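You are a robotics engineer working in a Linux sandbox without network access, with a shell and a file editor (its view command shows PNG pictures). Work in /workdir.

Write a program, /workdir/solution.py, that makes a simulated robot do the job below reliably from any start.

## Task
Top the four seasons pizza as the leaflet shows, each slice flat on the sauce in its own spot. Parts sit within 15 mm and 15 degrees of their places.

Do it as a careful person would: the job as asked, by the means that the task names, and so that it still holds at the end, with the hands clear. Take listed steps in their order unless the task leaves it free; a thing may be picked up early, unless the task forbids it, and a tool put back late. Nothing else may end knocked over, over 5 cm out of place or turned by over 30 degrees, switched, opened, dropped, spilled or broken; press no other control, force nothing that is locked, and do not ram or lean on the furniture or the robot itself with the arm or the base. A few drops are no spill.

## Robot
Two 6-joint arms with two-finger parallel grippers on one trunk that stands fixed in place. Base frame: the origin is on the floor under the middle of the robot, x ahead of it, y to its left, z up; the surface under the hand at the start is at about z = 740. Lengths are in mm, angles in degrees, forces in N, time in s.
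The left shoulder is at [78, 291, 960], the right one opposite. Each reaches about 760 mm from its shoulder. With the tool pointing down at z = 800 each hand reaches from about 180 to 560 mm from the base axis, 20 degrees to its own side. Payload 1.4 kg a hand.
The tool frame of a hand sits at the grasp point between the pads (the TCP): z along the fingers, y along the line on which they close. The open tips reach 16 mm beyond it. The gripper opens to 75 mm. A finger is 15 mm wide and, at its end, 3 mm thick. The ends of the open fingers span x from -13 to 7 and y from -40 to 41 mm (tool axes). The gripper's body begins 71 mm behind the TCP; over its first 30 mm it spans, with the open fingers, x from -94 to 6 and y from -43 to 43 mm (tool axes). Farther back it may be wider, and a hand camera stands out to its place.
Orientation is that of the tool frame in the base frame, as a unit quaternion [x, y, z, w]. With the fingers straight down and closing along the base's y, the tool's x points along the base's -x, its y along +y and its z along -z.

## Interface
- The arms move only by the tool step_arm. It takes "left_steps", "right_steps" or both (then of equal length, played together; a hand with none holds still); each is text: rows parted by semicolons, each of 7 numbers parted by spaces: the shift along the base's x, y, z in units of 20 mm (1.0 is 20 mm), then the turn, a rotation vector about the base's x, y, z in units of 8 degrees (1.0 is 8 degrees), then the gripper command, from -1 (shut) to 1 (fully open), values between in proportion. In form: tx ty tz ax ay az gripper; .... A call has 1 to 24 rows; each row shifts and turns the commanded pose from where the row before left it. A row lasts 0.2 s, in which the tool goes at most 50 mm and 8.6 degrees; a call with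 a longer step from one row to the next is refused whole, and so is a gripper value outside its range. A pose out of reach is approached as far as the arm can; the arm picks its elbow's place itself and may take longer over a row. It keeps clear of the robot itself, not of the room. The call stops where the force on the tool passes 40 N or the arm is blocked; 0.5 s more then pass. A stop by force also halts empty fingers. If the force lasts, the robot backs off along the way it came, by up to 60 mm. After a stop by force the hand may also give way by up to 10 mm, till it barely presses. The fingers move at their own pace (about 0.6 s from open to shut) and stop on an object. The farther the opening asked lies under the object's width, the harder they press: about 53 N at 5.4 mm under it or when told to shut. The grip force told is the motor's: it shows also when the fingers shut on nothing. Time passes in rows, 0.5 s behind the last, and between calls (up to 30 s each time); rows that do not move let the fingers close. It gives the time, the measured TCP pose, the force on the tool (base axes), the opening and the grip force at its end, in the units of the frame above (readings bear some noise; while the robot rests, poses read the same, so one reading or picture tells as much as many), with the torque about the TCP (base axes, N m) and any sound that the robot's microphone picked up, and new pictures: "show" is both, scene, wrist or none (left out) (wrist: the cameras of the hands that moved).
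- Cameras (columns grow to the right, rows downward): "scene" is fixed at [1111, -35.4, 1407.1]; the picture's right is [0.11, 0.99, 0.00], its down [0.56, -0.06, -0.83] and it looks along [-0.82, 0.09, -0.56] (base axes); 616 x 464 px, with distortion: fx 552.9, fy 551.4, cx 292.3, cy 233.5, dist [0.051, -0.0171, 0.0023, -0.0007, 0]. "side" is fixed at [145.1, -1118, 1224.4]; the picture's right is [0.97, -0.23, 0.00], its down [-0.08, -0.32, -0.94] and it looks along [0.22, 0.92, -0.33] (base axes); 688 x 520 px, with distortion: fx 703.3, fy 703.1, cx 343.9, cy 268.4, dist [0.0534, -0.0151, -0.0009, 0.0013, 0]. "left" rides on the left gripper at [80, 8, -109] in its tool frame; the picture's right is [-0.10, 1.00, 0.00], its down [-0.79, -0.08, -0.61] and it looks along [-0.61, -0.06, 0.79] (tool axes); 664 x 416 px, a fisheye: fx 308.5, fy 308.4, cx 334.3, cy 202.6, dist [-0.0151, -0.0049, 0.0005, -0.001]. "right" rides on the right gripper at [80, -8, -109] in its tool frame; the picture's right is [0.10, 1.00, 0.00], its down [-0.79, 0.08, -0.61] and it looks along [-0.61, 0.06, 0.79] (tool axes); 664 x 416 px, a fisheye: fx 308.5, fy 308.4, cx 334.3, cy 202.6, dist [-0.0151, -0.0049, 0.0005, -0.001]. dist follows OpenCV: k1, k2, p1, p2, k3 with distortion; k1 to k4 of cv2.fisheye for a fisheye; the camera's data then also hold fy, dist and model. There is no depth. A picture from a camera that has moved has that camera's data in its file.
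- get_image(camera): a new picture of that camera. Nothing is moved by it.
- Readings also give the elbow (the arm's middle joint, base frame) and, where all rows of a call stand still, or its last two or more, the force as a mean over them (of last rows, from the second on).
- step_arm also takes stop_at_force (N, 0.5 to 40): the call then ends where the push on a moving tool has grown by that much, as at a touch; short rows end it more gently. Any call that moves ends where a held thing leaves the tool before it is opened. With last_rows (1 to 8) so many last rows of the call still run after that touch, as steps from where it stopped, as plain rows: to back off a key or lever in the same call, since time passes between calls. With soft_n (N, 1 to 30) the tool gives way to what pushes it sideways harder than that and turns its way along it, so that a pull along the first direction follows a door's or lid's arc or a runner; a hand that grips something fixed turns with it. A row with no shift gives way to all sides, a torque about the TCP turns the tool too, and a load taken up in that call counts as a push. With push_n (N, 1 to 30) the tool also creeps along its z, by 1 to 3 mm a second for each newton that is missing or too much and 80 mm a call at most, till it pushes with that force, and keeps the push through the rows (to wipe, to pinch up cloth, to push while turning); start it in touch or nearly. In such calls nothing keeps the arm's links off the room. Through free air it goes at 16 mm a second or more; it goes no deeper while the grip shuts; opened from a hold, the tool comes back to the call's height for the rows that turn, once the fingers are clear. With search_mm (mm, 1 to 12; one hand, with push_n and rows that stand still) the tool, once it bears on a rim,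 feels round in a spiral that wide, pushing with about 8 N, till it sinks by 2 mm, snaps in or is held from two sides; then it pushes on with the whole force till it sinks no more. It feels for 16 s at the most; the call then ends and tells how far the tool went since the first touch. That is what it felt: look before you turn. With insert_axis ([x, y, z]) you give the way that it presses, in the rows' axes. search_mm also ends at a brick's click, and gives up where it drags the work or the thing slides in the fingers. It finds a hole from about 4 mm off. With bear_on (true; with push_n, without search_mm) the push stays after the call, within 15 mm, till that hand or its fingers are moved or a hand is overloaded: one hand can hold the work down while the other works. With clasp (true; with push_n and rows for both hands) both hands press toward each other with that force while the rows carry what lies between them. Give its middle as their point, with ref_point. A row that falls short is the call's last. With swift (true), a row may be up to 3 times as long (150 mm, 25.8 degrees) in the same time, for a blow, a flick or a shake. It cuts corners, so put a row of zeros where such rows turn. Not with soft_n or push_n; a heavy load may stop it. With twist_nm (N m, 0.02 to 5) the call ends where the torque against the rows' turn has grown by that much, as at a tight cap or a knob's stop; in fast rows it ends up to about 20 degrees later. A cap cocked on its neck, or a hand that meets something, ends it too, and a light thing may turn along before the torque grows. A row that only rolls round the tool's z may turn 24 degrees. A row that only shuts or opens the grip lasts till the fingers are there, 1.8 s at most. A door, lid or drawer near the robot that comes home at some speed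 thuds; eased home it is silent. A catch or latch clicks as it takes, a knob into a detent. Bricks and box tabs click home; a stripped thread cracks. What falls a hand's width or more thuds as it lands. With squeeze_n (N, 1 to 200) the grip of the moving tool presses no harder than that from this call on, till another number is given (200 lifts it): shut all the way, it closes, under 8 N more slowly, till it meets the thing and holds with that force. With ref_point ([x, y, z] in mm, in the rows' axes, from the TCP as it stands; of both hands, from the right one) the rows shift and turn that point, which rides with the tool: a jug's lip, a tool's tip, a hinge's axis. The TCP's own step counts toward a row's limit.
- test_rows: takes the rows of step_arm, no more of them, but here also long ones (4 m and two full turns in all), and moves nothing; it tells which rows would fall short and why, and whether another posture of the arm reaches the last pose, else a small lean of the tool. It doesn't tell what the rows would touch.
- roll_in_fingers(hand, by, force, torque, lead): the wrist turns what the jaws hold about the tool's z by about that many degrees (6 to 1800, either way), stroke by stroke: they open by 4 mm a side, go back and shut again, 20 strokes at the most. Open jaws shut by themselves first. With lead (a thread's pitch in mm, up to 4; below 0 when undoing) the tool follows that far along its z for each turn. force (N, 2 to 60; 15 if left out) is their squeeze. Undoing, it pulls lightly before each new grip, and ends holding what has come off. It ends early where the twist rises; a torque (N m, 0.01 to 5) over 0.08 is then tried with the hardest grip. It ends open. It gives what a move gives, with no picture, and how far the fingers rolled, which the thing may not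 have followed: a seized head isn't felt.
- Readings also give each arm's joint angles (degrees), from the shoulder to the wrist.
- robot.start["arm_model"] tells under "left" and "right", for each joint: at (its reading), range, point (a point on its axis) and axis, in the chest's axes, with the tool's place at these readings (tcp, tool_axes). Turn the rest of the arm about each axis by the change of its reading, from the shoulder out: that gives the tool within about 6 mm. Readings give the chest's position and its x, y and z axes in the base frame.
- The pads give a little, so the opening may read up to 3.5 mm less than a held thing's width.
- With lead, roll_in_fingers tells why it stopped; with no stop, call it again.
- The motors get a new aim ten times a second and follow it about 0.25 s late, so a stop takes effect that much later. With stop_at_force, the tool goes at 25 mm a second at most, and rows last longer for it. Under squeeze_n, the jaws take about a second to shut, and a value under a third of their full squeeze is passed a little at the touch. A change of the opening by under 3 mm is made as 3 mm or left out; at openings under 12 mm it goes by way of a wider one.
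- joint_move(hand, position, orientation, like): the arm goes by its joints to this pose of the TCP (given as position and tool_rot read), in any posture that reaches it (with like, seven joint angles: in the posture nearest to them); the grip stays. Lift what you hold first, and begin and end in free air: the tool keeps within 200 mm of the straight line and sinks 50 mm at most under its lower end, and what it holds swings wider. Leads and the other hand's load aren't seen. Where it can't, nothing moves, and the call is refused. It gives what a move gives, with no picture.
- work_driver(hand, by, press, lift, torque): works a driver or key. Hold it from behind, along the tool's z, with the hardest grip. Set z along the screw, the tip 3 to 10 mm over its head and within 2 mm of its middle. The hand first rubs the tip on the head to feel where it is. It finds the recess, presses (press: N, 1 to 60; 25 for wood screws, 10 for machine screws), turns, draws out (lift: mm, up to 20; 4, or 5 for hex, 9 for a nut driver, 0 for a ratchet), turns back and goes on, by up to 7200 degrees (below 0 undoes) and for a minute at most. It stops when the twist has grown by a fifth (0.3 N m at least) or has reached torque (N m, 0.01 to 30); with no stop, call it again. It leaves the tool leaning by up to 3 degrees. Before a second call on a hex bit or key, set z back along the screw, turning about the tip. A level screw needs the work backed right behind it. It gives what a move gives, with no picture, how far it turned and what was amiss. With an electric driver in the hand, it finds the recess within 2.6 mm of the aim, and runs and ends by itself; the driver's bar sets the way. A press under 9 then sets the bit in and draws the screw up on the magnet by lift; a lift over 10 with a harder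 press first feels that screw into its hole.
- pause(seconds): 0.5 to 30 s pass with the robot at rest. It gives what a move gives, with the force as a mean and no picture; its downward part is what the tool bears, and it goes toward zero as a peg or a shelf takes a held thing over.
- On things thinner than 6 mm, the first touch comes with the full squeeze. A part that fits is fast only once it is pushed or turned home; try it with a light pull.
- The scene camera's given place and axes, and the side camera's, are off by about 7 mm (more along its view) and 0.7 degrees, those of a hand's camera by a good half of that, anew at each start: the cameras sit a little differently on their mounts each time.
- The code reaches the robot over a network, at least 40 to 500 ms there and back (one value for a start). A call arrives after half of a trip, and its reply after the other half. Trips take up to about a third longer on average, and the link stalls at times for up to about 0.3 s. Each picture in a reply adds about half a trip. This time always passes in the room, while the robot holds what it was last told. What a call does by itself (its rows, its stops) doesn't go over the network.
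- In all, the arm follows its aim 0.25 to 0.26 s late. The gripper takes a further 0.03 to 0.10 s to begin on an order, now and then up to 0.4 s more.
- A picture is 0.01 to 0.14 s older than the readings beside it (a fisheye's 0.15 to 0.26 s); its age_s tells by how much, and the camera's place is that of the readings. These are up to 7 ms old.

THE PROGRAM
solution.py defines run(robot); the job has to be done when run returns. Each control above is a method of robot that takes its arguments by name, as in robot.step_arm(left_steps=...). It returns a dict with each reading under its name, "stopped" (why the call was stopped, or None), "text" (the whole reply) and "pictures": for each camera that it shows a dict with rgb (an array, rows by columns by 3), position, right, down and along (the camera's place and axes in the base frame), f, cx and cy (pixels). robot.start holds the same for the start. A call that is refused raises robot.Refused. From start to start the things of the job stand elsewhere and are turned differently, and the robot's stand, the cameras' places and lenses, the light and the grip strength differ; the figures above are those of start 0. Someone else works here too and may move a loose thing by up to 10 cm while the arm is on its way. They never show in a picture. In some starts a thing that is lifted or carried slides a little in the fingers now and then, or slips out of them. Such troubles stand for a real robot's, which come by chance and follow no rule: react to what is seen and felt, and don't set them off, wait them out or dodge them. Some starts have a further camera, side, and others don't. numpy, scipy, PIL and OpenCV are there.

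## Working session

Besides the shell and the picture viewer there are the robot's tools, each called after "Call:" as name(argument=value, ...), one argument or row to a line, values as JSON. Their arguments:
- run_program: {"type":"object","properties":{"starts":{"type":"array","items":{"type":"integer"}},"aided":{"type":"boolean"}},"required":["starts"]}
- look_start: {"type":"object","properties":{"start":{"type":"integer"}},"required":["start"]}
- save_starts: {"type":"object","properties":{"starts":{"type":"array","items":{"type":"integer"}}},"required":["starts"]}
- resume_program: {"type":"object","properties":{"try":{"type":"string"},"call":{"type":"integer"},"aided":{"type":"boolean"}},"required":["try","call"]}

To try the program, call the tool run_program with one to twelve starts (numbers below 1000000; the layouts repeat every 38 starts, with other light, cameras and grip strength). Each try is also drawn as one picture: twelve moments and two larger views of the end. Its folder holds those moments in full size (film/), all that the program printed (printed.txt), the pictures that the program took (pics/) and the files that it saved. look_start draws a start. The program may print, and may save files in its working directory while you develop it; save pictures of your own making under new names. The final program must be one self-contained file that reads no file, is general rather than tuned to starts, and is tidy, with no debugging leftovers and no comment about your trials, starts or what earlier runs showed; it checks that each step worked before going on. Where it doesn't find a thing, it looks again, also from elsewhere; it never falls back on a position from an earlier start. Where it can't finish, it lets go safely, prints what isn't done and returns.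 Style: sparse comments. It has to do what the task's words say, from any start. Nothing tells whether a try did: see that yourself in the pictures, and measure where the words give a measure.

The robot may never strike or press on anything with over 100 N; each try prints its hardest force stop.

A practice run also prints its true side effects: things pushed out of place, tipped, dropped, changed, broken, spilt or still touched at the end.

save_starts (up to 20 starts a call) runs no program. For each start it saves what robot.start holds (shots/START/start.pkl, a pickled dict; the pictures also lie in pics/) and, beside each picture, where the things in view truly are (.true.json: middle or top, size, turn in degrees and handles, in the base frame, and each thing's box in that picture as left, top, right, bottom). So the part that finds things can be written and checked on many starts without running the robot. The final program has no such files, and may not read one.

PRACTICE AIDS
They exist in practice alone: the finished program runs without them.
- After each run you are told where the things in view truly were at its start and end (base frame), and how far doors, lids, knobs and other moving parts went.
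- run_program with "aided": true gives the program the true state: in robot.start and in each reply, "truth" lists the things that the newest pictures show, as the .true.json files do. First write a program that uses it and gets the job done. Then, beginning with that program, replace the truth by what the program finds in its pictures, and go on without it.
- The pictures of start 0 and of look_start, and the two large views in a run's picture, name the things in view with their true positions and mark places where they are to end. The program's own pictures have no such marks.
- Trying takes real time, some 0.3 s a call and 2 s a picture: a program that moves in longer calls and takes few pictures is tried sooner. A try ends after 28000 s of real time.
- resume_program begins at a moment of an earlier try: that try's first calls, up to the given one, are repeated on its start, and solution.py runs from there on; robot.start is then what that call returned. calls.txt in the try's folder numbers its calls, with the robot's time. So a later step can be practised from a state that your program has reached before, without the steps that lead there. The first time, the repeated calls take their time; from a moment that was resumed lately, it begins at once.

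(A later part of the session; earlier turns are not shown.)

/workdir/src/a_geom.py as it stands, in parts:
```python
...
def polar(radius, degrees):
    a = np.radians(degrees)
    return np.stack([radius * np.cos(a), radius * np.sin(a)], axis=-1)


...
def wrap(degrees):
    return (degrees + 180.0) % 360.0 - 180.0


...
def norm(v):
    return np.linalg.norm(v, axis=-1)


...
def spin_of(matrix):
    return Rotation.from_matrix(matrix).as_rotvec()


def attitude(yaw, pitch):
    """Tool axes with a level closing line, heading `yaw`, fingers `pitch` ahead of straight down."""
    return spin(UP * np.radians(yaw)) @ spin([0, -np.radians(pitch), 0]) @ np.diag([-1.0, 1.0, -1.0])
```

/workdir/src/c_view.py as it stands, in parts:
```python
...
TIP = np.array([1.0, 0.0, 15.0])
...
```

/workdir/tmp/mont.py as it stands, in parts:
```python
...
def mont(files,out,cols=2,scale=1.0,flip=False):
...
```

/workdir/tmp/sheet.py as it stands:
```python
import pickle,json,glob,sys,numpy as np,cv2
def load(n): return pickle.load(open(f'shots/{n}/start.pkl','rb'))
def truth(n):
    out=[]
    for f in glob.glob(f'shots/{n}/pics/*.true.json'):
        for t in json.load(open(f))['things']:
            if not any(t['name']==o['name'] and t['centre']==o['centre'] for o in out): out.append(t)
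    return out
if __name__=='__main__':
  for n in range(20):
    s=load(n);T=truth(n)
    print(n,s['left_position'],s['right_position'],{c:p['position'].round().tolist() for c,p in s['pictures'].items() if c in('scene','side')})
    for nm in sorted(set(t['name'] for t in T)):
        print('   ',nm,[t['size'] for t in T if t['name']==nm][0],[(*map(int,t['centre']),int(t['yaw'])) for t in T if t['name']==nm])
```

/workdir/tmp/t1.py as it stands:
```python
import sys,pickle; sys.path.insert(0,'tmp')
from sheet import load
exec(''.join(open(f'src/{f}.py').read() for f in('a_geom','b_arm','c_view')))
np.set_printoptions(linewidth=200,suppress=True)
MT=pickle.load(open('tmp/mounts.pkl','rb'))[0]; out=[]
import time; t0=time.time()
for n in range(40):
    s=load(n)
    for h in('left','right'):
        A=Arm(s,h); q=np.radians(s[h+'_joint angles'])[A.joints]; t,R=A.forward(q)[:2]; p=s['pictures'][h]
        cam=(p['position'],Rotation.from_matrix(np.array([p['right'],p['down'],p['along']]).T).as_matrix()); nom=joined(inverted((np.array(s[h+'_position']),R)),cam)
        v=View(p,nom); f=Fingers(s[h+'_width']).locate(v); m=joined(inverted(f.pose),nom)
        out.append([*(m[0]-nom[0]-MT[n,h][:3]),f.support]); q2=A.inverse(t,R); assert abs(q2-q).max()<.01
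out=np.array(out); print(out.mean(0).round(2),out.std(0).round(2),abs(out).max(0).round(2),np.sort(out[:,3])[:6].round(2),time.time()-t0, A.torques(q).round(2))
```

```bash
cd /workdir; sed -i 's/q2=A.inverse(t,R);/q2=A.inverse(t,R,0);/' tmp/t1.py; python3 tmp/t1.py; cat tmp/v1.py
```

```text
[-0.06  0.28 -0.05  0.97] [0.24 0.46 0.22 0.02] [0.66 1.34 0.55 1.  ] [0.91 0.91 0.91 0.92 0.92 0.92] 2.143203020095825 [ 0.    6.13  5.37  0.22 -0.   -0.  ]
import sys; sys.path.insert(0,'src')
from a_geom import *
import copy
class View:
    def __init__(self, picture):
        self.rgb = picture['rgb'].astype(np.float32)
        self.R = np.array([picture[k] for k in ('right', 'down', 'along')], float).T
        self.t = np.array(picture['position'], float)
        self.focal = np.array([picture['f'], picture.get('fy', picture['f'])])
        self.middle = np.array([picture['cx'], picture['cy']])
        self.dist = np.array(picture['dist'], float)
        self.fisheye = picture.get('model') == 'fisheye'
    def pixels(self, c):
        r = np.maximum(np.hypot(c[..., 0], c[..., 1]), 1e-9)
        t = np.arctan2(r, c[..., 2]); k=self.dist; s=t*t
        return c[..., :2] * (t * (1 + s*(k[0]+s*(k[1]+s*(k[2]+s*k[3])))) / r)[..., None] * self.focal + self.middle
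    def project(self, X): return self.pixels((X - self.t) @ self.R)
    def sample(self, uv, im=None):
        m=np.asarray(uv,np.float32); sh=m.shape[:-1]; m=m.reshape(-1,sh[-1],2)
        return cv2.remap(self.rgb if im is None else im, m[...,0],m[...,1],cv2.INTER_LINEAR,borderMode=cv2.BORDER_CONSTANT).reshape(*sh,-1)
    def inside(self,uv): return (uv[...,0]>3)&(uv[...,1]>3)&(uv[...,0]<660)&(uv[...,1]<412)&(norm(uv-self.middle)<315)
def outline(kind):
    if kind=='mush':
        a=np.linspace(-80,80,24); P=[polar(18.8,a)]; N=[polar(1,a)]
        for s in(1,-1):
            P+=[np.c_[np.zeros(5),s*np.linspace(9,17,5)],np.c_[np.linspace(-3,-11,5),s*np.full(5,6.5)]]; N+=[np.tile([-1,0],(5,1)),np.tile([0,s],(5,1))]
        P+=[np.c_[np.full(5,-13),np.linspace(-4.5,4.5,5)]]; N+=[np.tile([-1,0],(5,1))]
        return np.vstack(P)-[3.5,0],np.vstack(N).astype(float)
    a=np.arange(0,360,7.5); return polar({'toma':19.8,'cour':16.6,'mozz':23,'oliv':9.5}[kind],a),polar(1,a)
def edges(v,X,N,reach,top=None,dark=False):
    uv=v.project(X); T=np.cross(UP,N); t=unit(v.project(X+T)-uv); n=np.c_[t[:,1],-t[:,0]]; n*=np.sign(((v.project(X+N)-uv)*n).sum(1))[:,None]
    s=np.arange(-reach-2,reach+2.01,.5); c=np.mean([v.sample(uv[:,None]+s[:,None]*n[:,None]+k*t[:,None]) for k in(-.7,.7)],0)
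    d=c[:,4:]-c[:,:-4]; g=d.sum(-1)/1.7 if dark else norm(d); s=s[2:-2]
    w=g.copy()
    if top is not None:
        dev=norm(c-top); dd=dev[:,4:]-dev[:,:-4]; g=dd; w=dd/(1+(np.r_['-1',dev[:,:1],dev[:,:-5]]/25)**2)
    k=np.clip(w.argmax(1),1,len(s)-2); i=np.arange(len(k))
    for _ in range(3): k=np.clip(k+(g[i,k+1]>g[i,k])-1*(g[i,k-1]>np.maximum(g[i,k],g[i,k+1])),1,len(s)-2)
    a,b,e=g[i,k-1],g[i,k],g[i,k+1]; off=s[k]+.25*np.clip((a-e)/np.minimum(a-2*b+e,-1e-6),-2,2)
    return uv+off[:,None]*n,n,b*v.inside(uv)
def fit(v,kind,xy,z,yaw):
    P,N=outline(kind); p=np.array([*xy,yaw,1.]); h=13 if kind=='mozz' else 11
    def model(p):
        Q=turned(P*p[3],p[2])+p[:2]; n=turned(N,p[2]); Z=z
        if kind=='oliv': Z=z-h*(((v.t[:2]-Q)*n).sum(1)>0)
        return lifted(Q,Z),lifted(n,0)
    for reach in(7,4,3,2):
        X,n3=model(p); top=np.median(v.sample(v.project(X-3*n3)),0)
        e,n,w=edges(v,X,n3,reach,None if kind=='oliv' else top,kind=='oliv'); w=np.clip(w/20,0,1)
        f=least_squares(lambda q:np.r_[w*((v.project(model(q)[0])-e)*n).sum(1),(q[3]-1)*20,(q[2]-p[2])*.01],p,loss='cauchy',f_scale=reach/5,x_scale=[1,1,3,.05],max_nfev=8); p=f.x
    r=((v.project(model(p)[0])-e)*n).sum(1)
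    return p,np.mean((abs(r)<.7)&(w>.5))
def colour(kind,im):
    l=np.log(im+8); r=l[...,0]-l[...,1]; b=l[...,2]-l[...,1]; L=l.mean(-1)
    return {'toma':np.clip(r,0,.5),'mush':np.clip(-b,-.1,.2)+.15*L-2*np.clip(r-.2,0,1),'cour':-b+.2*L,'mozz':L+np.clip(r,-1,0),'oliv':-L}[kind]
def seek(v,kind,xy,z,w=22):
    r={'toma':20,'cour':17,'mozz':23,'oliv':9,'mush':16}[kind]; W=w+r+8
    g=np.arange(-W,W+1.); G=np.stack(np.meshgrid(g,g,indexing='ij'),-1); s=colour(kind,v.sample(v.project(lifted(G+xy,z))))
    d=norm(G[w:-w,w:-w]); k=(d<r-2)/(d<r-2).sum()-((d>r+1)&(d<r+7))/((d>r+1)&(d<r+7)).sum()
    m=cv2.matchTemplate(s.astype(np.float32),k.astype(np.float32),cv2.TM_CCORR); i=np.unravel_index(m.argmax(),m.shape)
    return xy+np.array(i)-w
if __name__=='__main__':
  import pickle
  for n in (0,5,14):
    L=pickle.load(open(f'runs/006_start{n}/log.pkl','rb')); T={(t['name'],tuple(t['centre'])):t for r in L for t in r.get('truth',[])}
    T=[t for t in T.values() if t['name'][:4] in('toma','mush','cour','oliv','mozz')]; obs=[]; st={}
    for i,r in enumerate(L):
        for h,pic in r.get('pictures',{}).items():
            if h not in('left','right'): continue
            v=View(pic)
            for j,t in enumerate(T):
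                k=t['name'][:4]; z=t['foot_top_z'][1]; c=np.array(t['centre'][:2]); X=lifted(c,z)
                if not v.inside(v.project(X)) or norm(X-v.t)>420: continue
                p,q=fit(v,k,seek(v,k,c,z),z,t['yaw']+90)
                if q>.7 and abs(p[3]-1)<.15: obs.append((i,h,j,v.project(lifted(p[:2],z)),p[3],q)); st.setdefault(k,[]).append((p[3],q))
    print(n,len(obs),{k:(len(x),np.mean(x,0).round(2).tolist()) for k,x in st.items()})
    pickle.dump((T,obs),open(f'tmp/obs{n}.pkl','wb'))
```

View /workdir/tmp/leaf_raw.png

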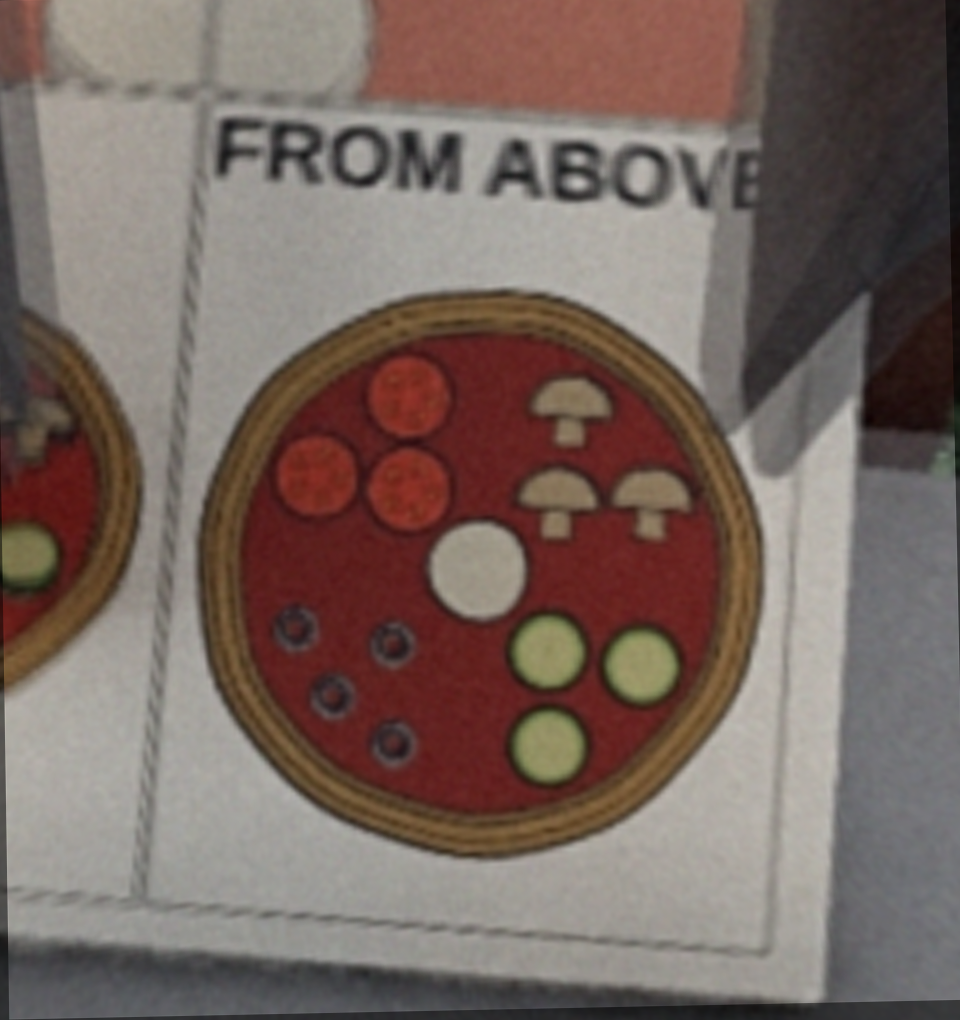

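View /workdir/start0/pics/000_scene.png

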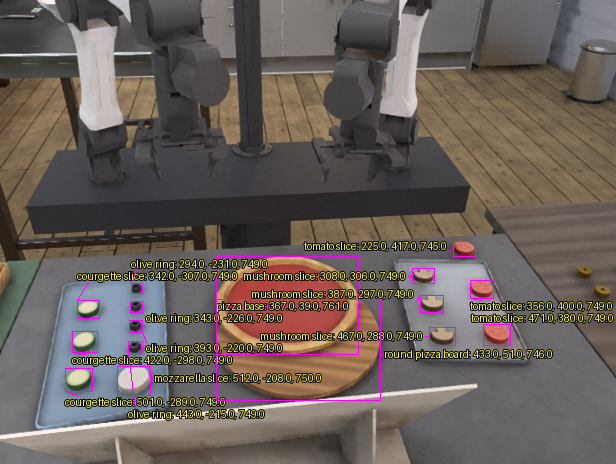

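```bash
cd /workdir; cp solution.py tmp/calib_script.py; cat > tmp/exp_head.py <<'E'

class Rig:
    def __init__(s, robot):
        s.r=robot; st=robot.start; s.last=st
        s.cmd={h:[np.array(st[h+'_position']),Rotation.from_quat(st[h+'_tool_rot']).as_matrix()] for h in('left','right')}
        s.g={'left':1,'right':1}
        s.T={}
    def things(s,name,r=None):
        return [t for t in (r or s.last).get('truth',[]) if t['name'].startswith(name)]
    def go(s,h,tip,R=None,w=None,show='none',hold=2,step=35,**kw):
        R=s.cmd[h][1] if R is None else R
        p=s.cmd[h][0] if tip is None else np.array(tip,float)-R@TIP
        if w is not None: s.g[h]=w/37.5-1
        d=p-s.cmd[h][0]; a=np.degrees(spin_of(R@s.cmd[h][1].T))
        n=int(max(1,np.ceil(norm(d)/step),np.ceil(norm(a)/7)))
        rows=[' '.join('%.4f'%v for v in [*d/n/20,*a/n/8,s.g[h]])]*n+['0 0 0 0 0 0 %g'%s.g[h]]*hold
        r=s.r.step_arm(**{h+'_steps':';'.join(rows[:24])},show=show,**kw)
        s.cmd[h]=[p,R]; s.last=r
        if r['stopped']: s.cmd[h]=[np.array(r[h+'_position']),R]
        return r
    def tip(s,h):
        return np.array(s.last[h+'_position'])+Rotation.from_quat(s.last[h+'_tool_rot']).as_matrix()@TIP
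    def say(s,h,tag,name='pizza'):
        r=s.last
        print(tag,'t',r['time'],'tip',s.tip(h).round(1),'w',r[h+'_width'],r[h+'_finger_force'],'F',r[h+'_contact_force'],r['stopped'] or '',[(np.round(t['centre'],1).tolist(),round(t['yaw']),t.get('tilt')) for t in s.things(name)])
E
cat src/a_geom.py src/b_arm.py src/c_view.py tmp/exp_head.py > solution.py; cat >> solution.py <<'E'
def run(robot):
    g=Rig(robot); h='left'
    c=np.array(g.things('pizza')[0]['centre'][:2]); print(g.things('pizza'))
    g.go('right',[280,-450,950],attitude(0,0))
    p=c+polar(115,90)
    g.go(h,[*p,800],attitude(0,14),w=50,show='wrist'); g.say(h,'hover')
    g.go(h,[*p,745],step=3,stop_at_force=3,show='wrist'); g.say(h,'touch'); print(g.last['text'])
    z=g.tip(h)[2]
    g.go(h,[*p,z+3],show='wrist'); g.say(h,'up')
    g.go(h,None,w=0,squeeze_n=5,hold=8,show='wrist'); g.say(h,'pinch')
    for a in(20,40,60):
        q=c+[0,-60]+polar(175,90-a)
        g.go(h,[*q,z+3],attitude(-a,14),step=10,show='both'); g.say(h,'drag')
    g.go(h,None,w=50,hold=3); g.go(h,[*q,850],show='both'); g.say(h,'end')
E
```

```text
(no output)
```

Call:
run_program(
  starts=[0],
  aided=true,
)

```text
start 0: the program ran to its end; ended at 26 s after 10 calls; force stops 0; side effects: none; picture: runs/007_start0/film.png
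truly, at the start (base frame, mm): pizza base middle [367.0, 39.0, 761.0], turned -46.0 degrees; mozzarella slice middle [512.0, -208.0, 750.0], turned -84.0 degrees; tomato slice middle [356.0, 400.0, 749.0], turned 167.0 degrees; tomato slice middle [471.0, 380.0, 749.0], turned 60.0 degrees; tomato slice middle [225.0, 417.0, 745.0], turned -84.0 degrees; mushroom slice middle [308.0, 306.0, 749.0], turned -96.0 degrees; mushroom slice middle [387.0, 297.0, 749.0], turned -96.0 degrees; mushroom slice middle [467.0, 288.0, 749.0], turned -96.0 degrees; courgette slice middle [342.0, -307.0, 749.0], turned -84.0 degrees; courgette slice middle [422.0, -298.0, 749.0], turned -84.0 degrees; courgette slice middle [501.0, -289.0, 749.0], turned -84.0 degrees; olive ring middle [294.0, -231.0, 749.0], turned -84.0 degrees; olive ring middle [343.0, -226.0, 749.0], turned -84.0 degrees; olive ring middle [393.0, -220.0, 749.0], turned -84.0 degrees; olive ring middle [443.0, -215.0, 749.0], turned -84.0 degrees; round pizza board middle [433.0, 51.0, 746.0], turned -102.0 degrees
truly, at the end (base frame, mm): pizza base middle [367.0, 39.0, 761.0], turned -46.0 degrees; mozzarella slice middle [512.0, -208.0, 750.0], turned -84.0 degrees; tomato slice middle [356.0, 400.0, 749.0], turned 167.0 degrees; tomato slice middle [471.0, 380.0, 749.0], turned 60.0 degrees; tomato slice middle [225.0, 417.0, 745.0], turned -84.0 degrees; mushroom slice middle [308.0, 306.0, 749.0], turned -96.0 degrees; mushroom slice middle [387.0, 297.0, 749.0], turned -96.0 degrees; mushroom slice middle [467.0, 288.0, 749.0], turned -96.0 degrees; courgette slice middle [342.0, -307.0, 749.0], turned -84.0 degrees; courgette slice middle [422.0, -298.0, 749.0], turned -84.0 degrees; courgette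 slice middle [501.0, -289.0, 749.0], turned -84.0 degrees; olive ring middle [294.0, -231.0, 749.0], turned -84.0 degrees; olive ring middle [343.0, -226.0, 749.0], turned -84.0 degrees; olive ring middle [393.0, -220.0, 749.0], turned -84.0 degrees; olive ring middle [443.0, -215.0, 749.0], turned -84.0 degrees; round pizza board middle [433.0, 51.0, 746.0], turned -102.0 degrees
[{'name': 'pizza base', 'centre': [367.0, 39.0, 761.0], 'size': [250.0, 250.0, 17.0], 'yaw': -46.0, 'tilt': 0, 'foot_top_z': [753.0, 770.0]}]
hover t 5.2 tip [368.  151.8 802.8] w 50.0 0.0 F [-0.1, -0.5, 1.7]  [([367.0, 39.0, 761.0], -46, 0)]
touch t 7.3 tip [365.5 153.2 785.5] w 50.0 0.0 F [-0.7, 1.0, -1.0] stopped in row 7 (left hand): the force on the tool changed by as much as was asked; the commanded pose now lies on the row's line, as far along as the tool got [([367.0, 39.0, 761.0], -46, 0)]
time: 7.3
left_position: [362.9, 153.2, 800.3]
left_tool_rot: [-0.001, 0.993, -0.001, 0.119]
left_contact_force: [-0.7, 1.0, -1.0]
left_ft_torque: [-0.07, 0.0, -0.01]
left_width: 50.0
left_finger_force: 0.0
left_joint angles: [25.6, 23.8, 0.0, 118.5, 25.4, 95.7, 25.0]
left_elbow: [174.0, 245.1, 1201.9]
right_position: [278.4, -449.6, 965.5]
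right_tool_rot: [0.001, 1.0, -0.003, -0.005]
right_contact_force: [-0.3, 0.9, -0.7]
right_ft_torque: [-0.02, 0.0, -0.01]
right_width: 75.1
right_finger_force: 0.2
right_joint angles: [-29.4, 6.9, 0.0, 100.7, 72.8, 90.6, -29.3]
right_elbow: [104.8, -325.1, 1222.1]
left joints allow a turn about the tool's z of: [150.0, -90.0]
chest position: [0.1, 0.2, 960.0]
chest axes: [[1.0, 0.0, 0.0], [0.0, 1.0, 0.0], [0.0, 0.0, 1.0]]
stopped in row 7 (left hand): the force on the tool changed by as much as was asked; the commanded pose now lies on the row's line, as far along as the tool got
up t 8.7 tip [366.1 154.5 787.8] w 50.0 0.1 F [-0.6, -0.8, -1.2]  [([367.0, 39.0, 761.0], -46, 0)]
pinch t 14.2 tip [367.8 154.8 789.2] w 0.0 30.8 F [-0.4, -0.1, 0.0]  [([367.0, 39.0, 761.0], -46, 0)]
drag t 16.8 tip [427.9 143.6 792.3] w 0.0 30.1 F [-2.4, 0.2, 0.3]  [([367.0, 39.0, 761.0], -46, 0)]
drag t 19.4 tip [481.9 114.7 792.3] w 0.0 29.9 F [-2.9, 0.9, 0.3]  [([367.0, 39.0, 761.0], -46, 0)]
drag t 22.0 tip [520.6  69.5 792.8] w 0.0 30.3 F [-4.4, 2.5, 0.6]  [([367.0, 39.0, 761.0], -46, 0)]
end t 25.5 tip [517.1  71.2 838.4] w 50.0 0.2 F [2.7, -1.1, -1.8]  [([367.0, 39.0, 761.0], -46, 0)]
```

```bash
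cd /workdir; cat src/a_geom.py src/b_arm.py src/c_view.py tmp/exp_head.py > solution.py; cat >> solution.py <<'E'
def run(robot):
    g=Rig(robot); h='left'
    c=np.array(g.things('pizza')[0]['centre'][:2])
    g.go('right',[280,-450,950],attitude(0,0))
    p=c+polar(115,90)
    g.go(h,[*p,800],attitude(0,14),w=50,show='wrist'); g.say(h,'hover')
    for z in (775,768,764,761,758):
        g.go(h,[*p,z],step=3,show='wrist'); g.say(h,'down')
    g.go(h,None,w=0,squeeze_n=5,hold=8,show='wrist'); g.say(h,'pinch')
    for a in(20,40,60):
        q=c+[0,-60]+polar(175,90-a)
        g.go(h,[*q,z],attitude(-a,14),step=10,show='both'); g.say(h,'drag')
    g.go(h,None,w=50,hold=3); g.go(h,[*q,850],show='both'); g.say(h,'end')
E
```

```text
(no output)
```

Call:
run_program(
  starts=[0],
  aided=true,
)

```text
start 0: the program ran to its end; ended at 31 s after 13 calls; force stops 0; side effects: none; picture: runs/008_start0/film.png
truly, at the start (base frame, mm): pizza base middle [367.0, 39.0, 761.0], turned -46.0 degrees; mozzarella slice middle [512.0, -208.0, 750.0], turned -84.0 degrees; tomato slice middle [356.0, 400.0, 749.0], turned 167.0 degrees; tomato slice middle [471.0, 380.0, 749.0], turned 60.0 degrees; tomato slice middle [225.0, 417.0, 745.0], turned -84.0 degrees; mushroom slice middle [308.0, 306.0, 749.0], turned -96.0 degrees; mushroom slice middle [387.0, 297.0, 749.0], turned -96.0 degrees; mushroom slice middle [467.0, 288.0, 749.0], turned -96.0 degrees; courgette slice middle [342.0, -307.0, 749.0], turned -84.0 degrees; courgette slice middle [422.0, -298.0, 749.0], turned -84.0 degrees; courgette slice middle [501.0, -289.0, 749.0], turned -84.0 degrees; olive ring middle [294.0, -231.0, 749.0], turned -84.0 degrees; olive ring middle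 [343.0, -226.0, 749.0], turned -84.0 degrees; olive ring middle [393.0, -220.0, 749.0], turned -84.0 degrees; olive ring middle [443.0, -215.0, 749.0], turned -84.0 degrees; round pizza board middle [433.0, 51.0, 746.0], turned -102.0 degrees
truly, at the end (base frame, mm): pizza base middle [418.0, 4.0, 761.0], turned -96.0 degrees; mozzarella slice middle [512.0, -208.0, 750.0], turned -84.0 degrees; tomato slice middle [356.0, 400.0, 749.0], turned 167.0 degrees; tomato slice middle [471.0, 380.0, 749.0], turned 60.0 degrees; tomato slice middle [225.0, 417.0, 745.0], turned -84.0 degrees; mushroom slice middle [308.0, 306.0, 749.0], turned -96.0 degrees; mushroom slice middle [387.0, 297.0, 749.0], turned -96.0 degrees; mushroom slice middle [467.0, 288.0, 749.0], turned -96.0 degrees; courgette slice middle [342.0, -307.0, 749.0], turned -84.0 degrees; courgette slice middle [422.0, -298.0, 749.0], turned -84.0 degrees; courgette slice middle [501.0, -289.0, 749.0], turned -84.0 degrees; olive ring middle [294.0, -231.0, 749.0], turned -84.0 degrees; olive ring middle [343.0, -226.0, 749.0], turned -84.0 degrees; olive ring middle [393.0, -220.0, 749.0], turned -84.0 degrees; olive ring middle [443.0, -215.0, 749.0], turned -84.0 degrees; round pizza board middle [434.0, 51.0, 747.0], turned -102.0 degrees
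hover t 5.2 tip [368.  151.8 802.8] w 50.0 0.0 F [-0.1, -0.5, 1.7]  [([367.0, 39.0, 761.0], -46, 0)]
down t 8.1 tip [367.9 151.9 777. ] w 50.0 0.0 F [0.1, -1.0, 1.2]  [([367.0, 39.0, 761.0], -46, 0)]
down t 9.9 tip [368.  152.  770.1] w 50.0 0.0 F [0.4, 0.1, 0.8]  [([367.0, 39.0, 761.0], -46, 0)]
down t 11.4 tip [368.  152.2 765.8] w 50.0 0.1 F [-0.2, -0.1, 1.3]  [([367.0, 39.0, 761.0], -46, 0)]
down t 12.8 tip [367.4 152.3 762.9] w 50.0 0.1 F [0.5, -0.9, 1.0]  [([367.0, 39.0, 761.0], -46, 0)]
down t 14.1 tip [367.7 152.5 760. ] w 50.0 0.0 F [-0.7, 0.6, 1.2]  [([367.0, 39.0, 761.0], -46, 0)]
pinch t 19.4 tip [367.7 155.6 758.5] w 16.6 4.3 F [-1.0, 2.0, 0.2]  [([366.0, 35.0, 762.0], -48, 0)]
drag t 21.9 tip [420.4 144.  758.6] w 17.0 4.7 F [-8.7, 2.9, 3.6]  [([380.0, 29.0, 762.0], -65, 0)]
drag t 25.0 tip [473.7 116.6 759.7] w 15.9 4.2 F [-4.1, 2.7, 1.4]  [([400.0, 22.0, 761.0], -81, 0)]
drag t 27.6 tip [514.   72.8 760.6] w 15.9 3.5 F [-5.4, 2.7, 0.6]  [([418.0, 4.0, 762.0], -95, 0)]
end t 31.1 tip [517.2  69.1 842.6] w 50.0 0.1 F [-0.4, 0.5, -0.9]  [([418.0, 4.0, 761.0], -96, 0)]
```

```bash
cd /workdir
ls runs/008_start0 runs/008_start0/pics; cat tmp/mont.py; rm -f tmp/a.png; python3 -c "
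import sys; sys.path.insert(0,'tmp')
from mont import mont
import glob
f=sorted(glob.glob('runs/008_start0/pics/*left.png')); print(f)
mont([f[1],f[5],f[7],f[10]],'tmp/a.png',2,1)"
```

```text
runs/008_start0:
calls.txt
film
film.png
pics
printed.txt
solution.py

runs/008_start0/pics:
000_left.json
000_left.png
000_right.json
000_right.png
000_scene.json
000_scene.png
000_side.json
000_side.png
002_left.json
002_left.png
004_left.json
004_left.png
005_left.json
005_left.png
006_left.json
006_left.png
008_left.json
008_left.png
009_left.json
009_left.png
010_left.json
010_left.png
012_left.json
012_left.png
012_scene.json
012_scene.png
013_left.json
013_left.png
013_scene.json
013_scene.png
014_left.json
014_left.png
014_scene.json
014_scene.png
016_left.json
016_left.png
016_scene.json
016_scene.png
import sys,cv2,numpy as np
def mont(files,out,cols=2,scale=1.0,flip=False):
    ims=[]
    for f in files:
        im=cv2.imread(f) if isinstance(f,str) else f
        if flip: im=im[::-1,::-1]
        im=cv2.resize(im,None,fx=scale,fy=scale,interpolation=cv2.INTER_CUBIC if scale>1 else cv2.INTER_AREA)
        if isinstance(f,str): cv2.putText(im,f.split('/')[-1][:-4],(3,14),0,0.5,(0,255,255),1)
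        ims.append(im)
    H=max(i.shape[0] for i in ims);W=max(i.shape[1] for i in ims)
    ims=[np.pad(i,((0,H-i.shape[0]),(0,W-i.shape[1]),(0,0))) for i in ims]
    while len(ims)%cols: ims.append(ims[0]*0)
    cv2.imwrite(out,np.vstack([np.hstack(ims[i:i+cols]) for i in range(0,len(ims),cols)]))
if __name__=='__main__':
    mont(sys.argv[4:],sys.argv[1],int(sys.argv[2]),float(sys.argv[3]))
['runs/008_start0/pics/000_left.png', 'runs/008_start0/pics/002_left.png', 'runs/008_start0/pics/004_left.png', 'runs/008_start0/pics/005_left.png', 'runs/008_start0/pics/006_left.png', 'runs/008_start0/pics/008_left.png', 'runs/008_start0/pics/009_left.png', 'runs/008_start0/pics/010_left.png', 'runs/008_start0/pics/012_left.png', 'runs/008_start0/pics/013_left.png', 'runs/008_start0/pics/014_left.png', 'runs/008_start0/pics/016_left.png']
```

View /workdir/tmp/a.png

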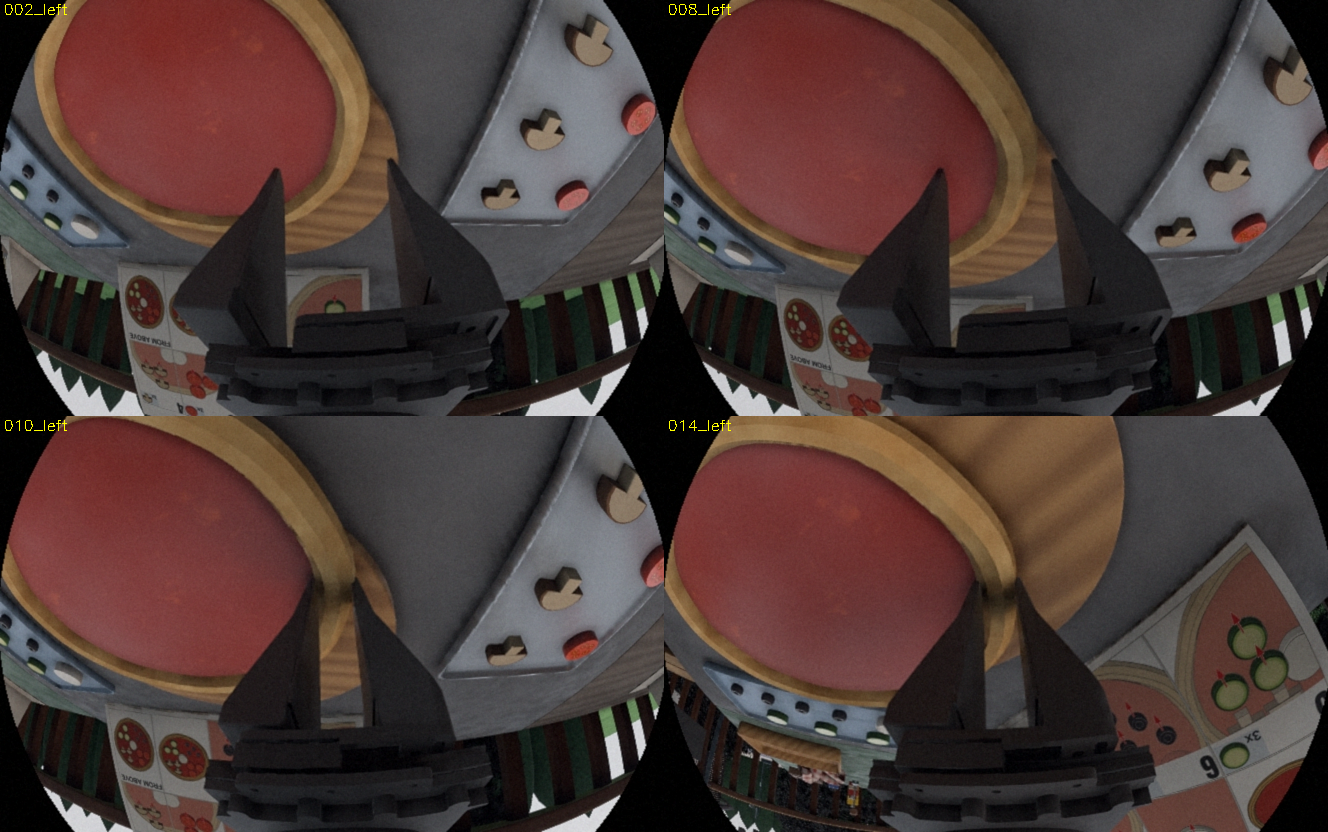

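```bash
cd /workdir; cat src/a_geom.py src/b_arm.py src/c_view.py tmp/exp_head.py > solution.py; cat >> solution.py <<'E'
def run(robot):
    g=Rig(robot); h='left'
    c=np.array(g.things('pizza')[0]['centre'][:2])
    tom=[t['centre'] for t in g.things('tomato')]; mush=[t['centre'] for t in g.things('mush')]
    g.go('right',[280,-450,950],attitude(0,0))
    p=c+polar(115,90)
    g.go(h,[*p,800],attitude(0,14),w=50)
    for z in (758,754,751,748,745,742,739,736,758):
        g.go(h,[*p,z],step=3,hold=4); g.say(h,'down %d'%z); print(g.last[h+'_mean force'])
    g.go(h,None,w=0,squeeze_n=40,hold=8,show='wrist'); g.say(h,'pinch')
    g.go(h,None,w=50,hold=3); g.go(h,[*p,800],show='wrist'); g.say(h,'end')
    for p,n in ((tom[0][:2],4),(mush[1][:2],40),(tom[1][:2],40)):
        g.go(h,[*p,800],w=62); g.go(h,[*p,743],show='wrist',step=10); g.say(h,'low','toma')
        g.go(h,None,w=0,squeeze_n=n,hold=8,show='wrist'); g.say(h,'pinch','toma')
        g.go(h,[*p,800],show='wrist'); g.say(h,'up','toma')
        g.go(h,[*p,743],step=10); g.go(h,None,w=62,hold=3); g.go(h,[*p,800],show='wrist'); g.say(h,'end','toma')
E
```

```text
(no output)
```

Call:
run_program(
  starts=[0],
  aided=true,
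)

```text
start 0: the program ran to its end; ended at 80 s after 35 calls; force stops 0; side effects: top tomato1 broken; top mushroom1 broken; picture: runs/009_start0/film.png
truly, at the start (base frame, mm): pizza base middle [367.0, 39.0, 761.0], turned -46.0 degrees; mozzarella slice middle [512.0, -208.0, 750.0], turned -84.0 degrees; tomato slice middle [356.0, 400.0, 749.0], turned 167.0 degrees; tomato slice middle [471.0, 380.0, 749.0], turned 60.0 degrees; tomato slice middle [225.0, 417.0, 745.0], turned -84.0 degrees; mushroom slice middle [308.0, 306.0, 749.0], turned -96.0 degrees; mushroom slice middle [387.0, 297.0, 749.0], turned -96.0 degrees; mushroom slice middle [467.0, 288.0, 749.0], turned -96.0 degrees; courgette slice middle [342.0, -307.0, 749.0], turned -84.0 degrees; courgette slice middle [422.0, -298.0, 749.0], turned -84.0 degrees; courgette slice middle [501.0, -289.0, 749.0], turned -84.0 degrees; olive ring middle [294.0, -231.0, 749.0], turned -84.0 degrees; olive ring middle [343.0, -226.0, 749.0], turned -84.0 degrees; olive ring middle [393.0, -220.0, 749.0], turned -84.0 degrees; olive ring middle [443.0, -215.0, 749.0], turned -84.0 degrees; round pizza board middle [433.0, 51.0, 746.0], turned -102.0 degrees
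truly, at the end (base frame, mm): pizza base middle [363.0, 32.0, 761.0], turned -51.0 degrees; mozzarella slice middle [512.0, -208.0, 750.0], turned -84.0 degrees; tomato slice middle [357.0, 387.0, 749.0], turned 167.0 degrees; tomato slice middle [468.0, 383.0, 749.0], turned 65.0 degrees; tomato slice middle [225.0, 417.0, 745.0], turned -84.0 degrees; mushroom slice middle [309.0, 299.0, 749.0], turned -94.0 degrees; mushroom slice middle [386.0, 298.0, 749.0], turned -88.0 degrees; mushroom slice middle [469.0, 287.0, 749.0], turned -94.0 degrees; courgette slice middle [342.0, -307.0, 749.0], turned -84.0 degrees; courgette slice middle [422.0, -298.0, 749.0], turned -84.0 degrees; courgette slice middle [501.0, -289.0, 749.0], turned -84.0 degrees; olive ring middle [294.0, -231.0, 749.0], turned -84.0 degrees; olive ring middle [343.0, -226.0, 749.0], turned -84.0 degrees; olive ring middle [393.0, -220.0, 749.0], turned -84.0 degrees; olive ring middle [443.0, -215.0, 749.0], turned -84.0 degrees; steel topping tray middle [392.0, 333.0, 745.0], turned -94.0 degrees
.1 F [-4.4, 3.1, 13.6]  [([367.0, 39.0, 761.0], -46, 0)]
[-4.1, 2.52, 14.2]
down 758 t 24.3 tip [367.4 151.4 756.4] w 50.0 0.3 F [0.8, -0.5, -1.6]  [([367.0, 39.0, 761.0], -46, 0)]
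[1.38, -0.68, -1.49]
pinch t 26.6 tip [373.  153.2 765.2] w 0.0 2.7 F [0.2, -0.6, -1.6] stopped in row 3 (left hand): the held thing left the tool; the commanded pose is now the measured one [([363.0, 31.0, 761.0], -51, 0)]
end t 30.0 tip [364.2 154.7 796.3] w 50.0 0.1 F [-0.1, -0.2, -1.6]  [([363.0, 32.0, 761.0], -51, 0)]
low t 35.0 tip [355.3 401.1 744.5] w 62.2 0.1 F [-0.4, -0.5, 0.2]  [([356.0, 400.0, 749.0], 167, 0), ([471.0, 380.0, 749.0], 60, 0), ([225.0, 417.0, 745.0], -84, 0)]
pinch t 42.4 tip [355.7 402.1 743.8] w 41.1 2.6 F [0.3, 0.4, -0.1]  [([355.0, 404.0, 749.0], 169, 0), ([470.0, 378.0, 749.0], 61, 0), ([225.0, 417.0, 745.0], -84, 0)]
up t 44.7 tip [354.5 399.2 798.8] w 15.5 0.0 F [-3.9, -1.2, -1.1]  [([351.0, 401.0, 749.0], 166, 0), ([468.0, 377.0, 749.0], 62, 0), ([225.0, 417.0, 745.0], -84, 0)]
end t 50.4 tip [353.7 401.5 797.3] w 61.4 0.1 F [0.1, 0.8, -0.5]  [([357.0, 386.0, 749.0], 166, 0), ([468.0, 377.0, 749.0], 62, 0), ([225.0, 417.0, 745.0], -84, 0)]
low t 54.6 tip [387.5 296.1 744. ] w 61.4 0.0 F [-0.4, 0.6, 1.2]  [([357.0, 386.0, 749.0], 166, 0), ([468.0, 377.0, 749.0], 62, 0), ([225.0, 417.0, 745.0], -84, 0)]
pinch t 57.9 tip [388.5 296.6 743.8] w 16.6 34.6 F [0.8, -0.1, 0.8]  [([357.0, 386.0, 749.0], 166, 0), ([468.0, 377.0, 749.0], 62, 0), ([225.0, 417.0, 745.0], -84, 0)]
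up t 59.5 tip [384.9 296.8 796.6] w 16.6 34.5 F [0.2, 0.6, -1.7]  [([357.0, 386.0, 749.0], 166, 0), ([468.0, 377.0, 749.0], 62, 0), ([225.0, 417.0, 745.0], -84, 0)]
end t 64.9 tip [383.6 296.3 797.3] w 62.2 0.0 F [0.5, -0.4, -0.8]  [([357.0, 386.0, 749.0], 166, 0), ([468.0, 377.0, 749.0], 62, 0), ([225.0, 417.0, 745.0], -84, 0)]
low t 69.1 tip [471.6 380.1 749.6] w 62.2 0.1 F [-0.9, -0.1, 3.2]  [([357.0, 386.0, 749.0], 166, 0), ([468.0, 377.0, 749.0], 62, 0), ([225.0, 417.0, 745.0], -84, 0)]
pinch t 72.9 tip [471.8 379.8 743.8] w 16.6 39.9 F [-0.3, 0.1, 1.2]  [([357.0, 386.0, 749.0], 166, 0), ([469.0, 381.0, 750.0], 64, 1), ([225.0, 417.0, 745.0], -84, 0)]
up t 74.4 tip [468.1 379.5 795.3] w 16.6 39.9 F [0.2, -0.4, -2.7]  [([357.0, 386.0, 749.0], 166, 0), ([466.0, 380.0, 800.0], 64, 1), ([225.0, 417.0, 745.0], -84, 0)]
end t 80.0 tip [468.1 378.6 796. ] w 61.4 0.0 F [-1.3, 0.2, -1.3]  [([357.0, 387.0, 749.0], 167, 0), ([468.0, 383.0, 749.0], 65, 1), ([225.0, 417.0, 745.0], -84, 0)]
```

```bash
cd /workdir; head -20 runs/009_start0/printed.txt | cut -c1-150; cat runs/009_start0/calls.txt | cut -c1-200 | head -40; rm -f tmp/a.png; python3 -c "
import sys; sys.path.insert(0,'tmp')
from mont import mont
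import glob,cv2
f=sorted(glob.glob('runs/009_start0/pics/*left.png')); print(f)
mont([cv2.imread(x)[40:300,180:500] for x in f[1:13]],'tmp/a.png',4,1.1)"
```

```text
down 758 t 9.4 tip [368.3 152.3 760.1] w 50.0 0.0 F [-0.5, -0.1, 0.5]  [([367.0, 39.0, 761.0], -46, 0)]
[0.3, -0.73, 1.62]
down 754 t 11.3 tip [368.9 152.  757. ] w 50.0 0.0 F [-0.6, -0.2, 1.8]  [([367.0, 39.0, 761.0], -46, 0)]
[0.17, -0.57, 2.54]
down 751 t 13.0 tip [368.9 151.6 756.7] w 50.0 0.0 F [-0.2, 0.0, 3.7]  [([367.0, 39.0, 761.0], -46, 0)]
[-0.98, 0.45, 4.18]
down 748 t 14.6 tip [369.  151.2 756.5] w 50.0 0.1 F [-1.0, 0.4, 5.1]  [([367.0, 39.0, 761.0], -46, 0)]
[-1.2, 0.63, 5.91]
down 745 t 16.3 tip [369.1 150.9 756.2] w 50.0 0.2 F [-2.4, 0.5, 8.1]  [([367.0, 39.0, 761.0], -46, 0)]
[-2.29, 1.38, 8.35]
down 742 t 17.9 tip [369.1 150.7 756. ] w 50.0 0.1 F [-1.9, 1.6, 9.7]  [([367.0, 39.0, 761.0], -46, 0)]
[-2.7, 1.82, 10.05]
down 739 t 19.6 tip [370.  150.  755.1] w 50.0 0.0 F [-5.6, 1.5, 13.0]  [([367.0, 39.0, 761.0], -46, 0)]
[-3.73, 2.24, 12.34]
down 736 t 21.3 tip [370.3 149.4 754.8] w 50.0 0.1 F [-4.4, 3.1, 13.6]  [([367.0, 39.0, 761.0], -46, 0)]
[-4.1, 2.52, 14.2]
down 758 t 24.3 tip [367.4 151.4 756.4] w 50.0 0.3 F [0.8, -0.5, -1.6]  [([367.0, 39.0, 761.0], -46, 0)]
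[1.38, -0.68, -1.49]
pinch t 26.6 tip [373.  153.2 765.2] w 0.0 2.7 F [0.2, -0.6, -1.6] stopped in row 3 (left hand): the held thing left the tool; the commanded pose is n
end t 30.0 tip [364.2 154.7 796.3] w 50.0 0.1 F [-0.1, -0.2, -1.6]  [([363.0, 32.0, 761.0], -51, 0)]
1 3.0 s step_arm
2 5.2 s step_arm
3 9.4 s step_arm
4 11.3 s step_arm
5 13.0 s step_arm
6 14.6 s step_arm
7 16.3 s step_arm
8 17.9 s step_arm
9 19.6 s step_arm
10 21.3 s step_arm
11 24.3 s step_arm
12 26.6 s step_arm
13 28.6 s step_arm
14 30.0 s step_arm
15 32.8 s step_arm
16 35.0 s step_arm
17 42.4 s step_arm
18 44.7 s step_arm
19 47.0 s step_arm
20 48.9 s step_arm
21 50.4 s step_arm
22 52.3 s step_arm
23 54.6 s step_arm
24 57.9 s step_arm
25 59.5 s step_arm
26 61.8 s step_arm
27 63.5 s step_arm
28 64.9 s step_arm
29 66.9 s step_arm
30 69.1 s step_arm
31 72.9 s step_arm
32 74.4 s step_arm
33 76.8 s step_arm
34 78.5 s step_arm
35 80.0 s step_arm
['runs/009_start0/pics/000_left.png', 'runs/009_start0/pics/016_left.png', 'runs/009_start0/pics/018_left.png', 'runs/009_start0/pics/021_left.png', 'runs/009_start0/pics/023_left.png', 'runs/009_start0/pics/025_left.png', 'runs/009_start0/pics/029_left.png', 'runs/009_start0/pics/031_left.png', 'runs/009_start0/pics/033_left.png', 'runs/009_start0/pics/034_left.png', 'runs/009_start0/pics/038_left.png', 'runs/009_start0/pics/041_left.png', 'runs/009_start0/pics/042_left.png', 'runs/009_start0/pics/044_left.png', 'runs/009_start0/pics/048_left.png']
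```

View /workdir/tmp/a.png

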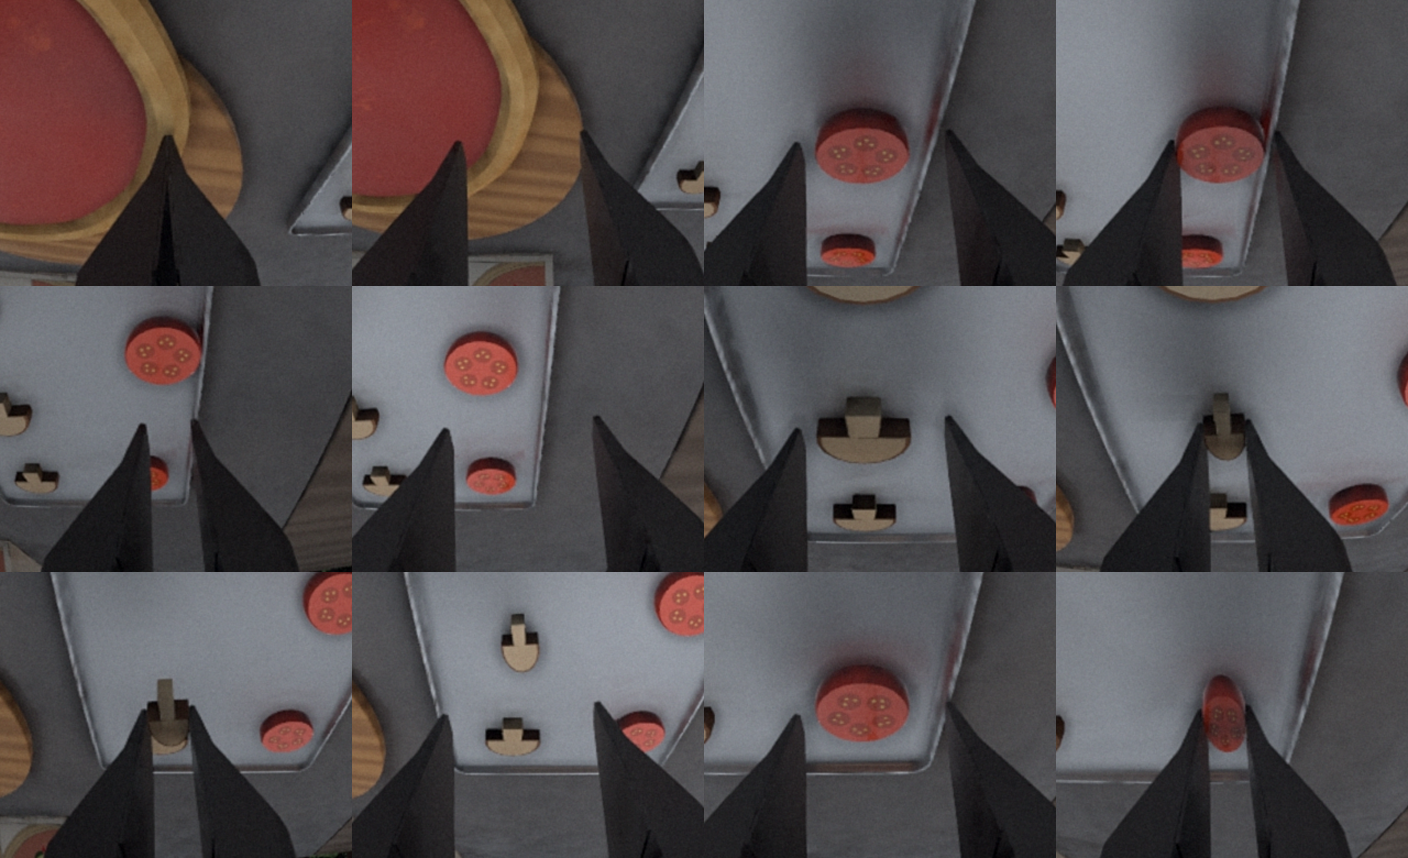

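```bash
cd /workdir
cat tmp/sheet.py | head -20; cat > tmp/t2.py <<'E'
import sys,pickle; sys.path.insert(0,'tmp')
from sheet import load,truth
exec(''.join(open(f'src/{f}.py').read() for f in('a_geom','b_arm','c_view')))
np.set_printoptions(linewidth=200,suppress=True,precision=0)
for n in range(38):
    T=truth(n); g=lambda k:[t for t in T if k in t['name']]
    b=g('board'); p=g('base')[0]
    b=np.array(b[0]['centre'][:2]) if b else np.full(2,np.nan)
    L=max(norm(b+polar(83.5,-45+s*19)-[60,300]) for s in(1,-1)); R=max(norm(b+polar(84,135+s*23)-[60,-300]) for s in(1,-1))
    m=np.array([t['centre'][:2] for t in g('mush')]); o=np.array([t['centre'][:2] for t in g('olive')]); z=g('mozz')
    print(n,b,'base',np.array(p['centre'][:2])-b,'z',p['centre'][2],'turn',round(wrap(-90-p['yaw'])),'tilt',p['tilt'],'reach',round(L),round(R),'mush',m.mean(0)-b,len(m),'ol',o.mean(0)-b,len(o),'mozz',z[0]['centre'][:2] if z else None)
E
python3 tmp/t2.py
```

```text
import pickle,json,glob,sys,numpy as np,cv2
def load(n): return pickle.load(open(f'shots/{n}/start.pkl','rb'))
def truth(n):
    out=[]
    for f in glob.glob(f'shots/{n}/pics/*.true.json'):
        for t in json.load(open(f))['things']:
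            if not any(t['name']==o['name'] and t['centre']==o['centre'] for o in out): out.append(t)
    return out
if __name__=='__main__':
  for n in range(20):
    s=load(n);T=truth(n)
    print(n,s['left_position'],s['right_position'],{c:p['position'].round().tolist() for c,p in s['pictures'].items() if c in('scene','side')})
    for nm in sorted(set(t['name'] for t in T)):
        print('   ',nm,[t['size'] for t in T if t['name']==nm][0],[(*map(int,t['centre']),int(t['yaw'])) for t in T if t['name']==nm])
0 [433.  51.] base [-66. -12.] z 761.0 turn -44 tilt 0 reach 531 548 mush [-46. 246.] 3 ol [ -65. -274.] 4 mozz [512.0, -208.0]Traceback (most recent call last):
  File "/workdir/tmp/t2.py", line 11, in <module>
    print(n,b,'base',np.array(p['centre'][:2])-b,'z',p['centre'][2],'turn',round(wrap(-90-p['yaw'])),'tilt',p['tilt'],'reach',round(L),round(R),'mush',m.mean(0)-b,len(m),'ol',o.mean(0)-b,len(o),'mozz',z[0]['centre'][:2] if z else None)
                                                                                                                              ~~~~~^^^
ValueError: cannot convert float NaN to integer
```

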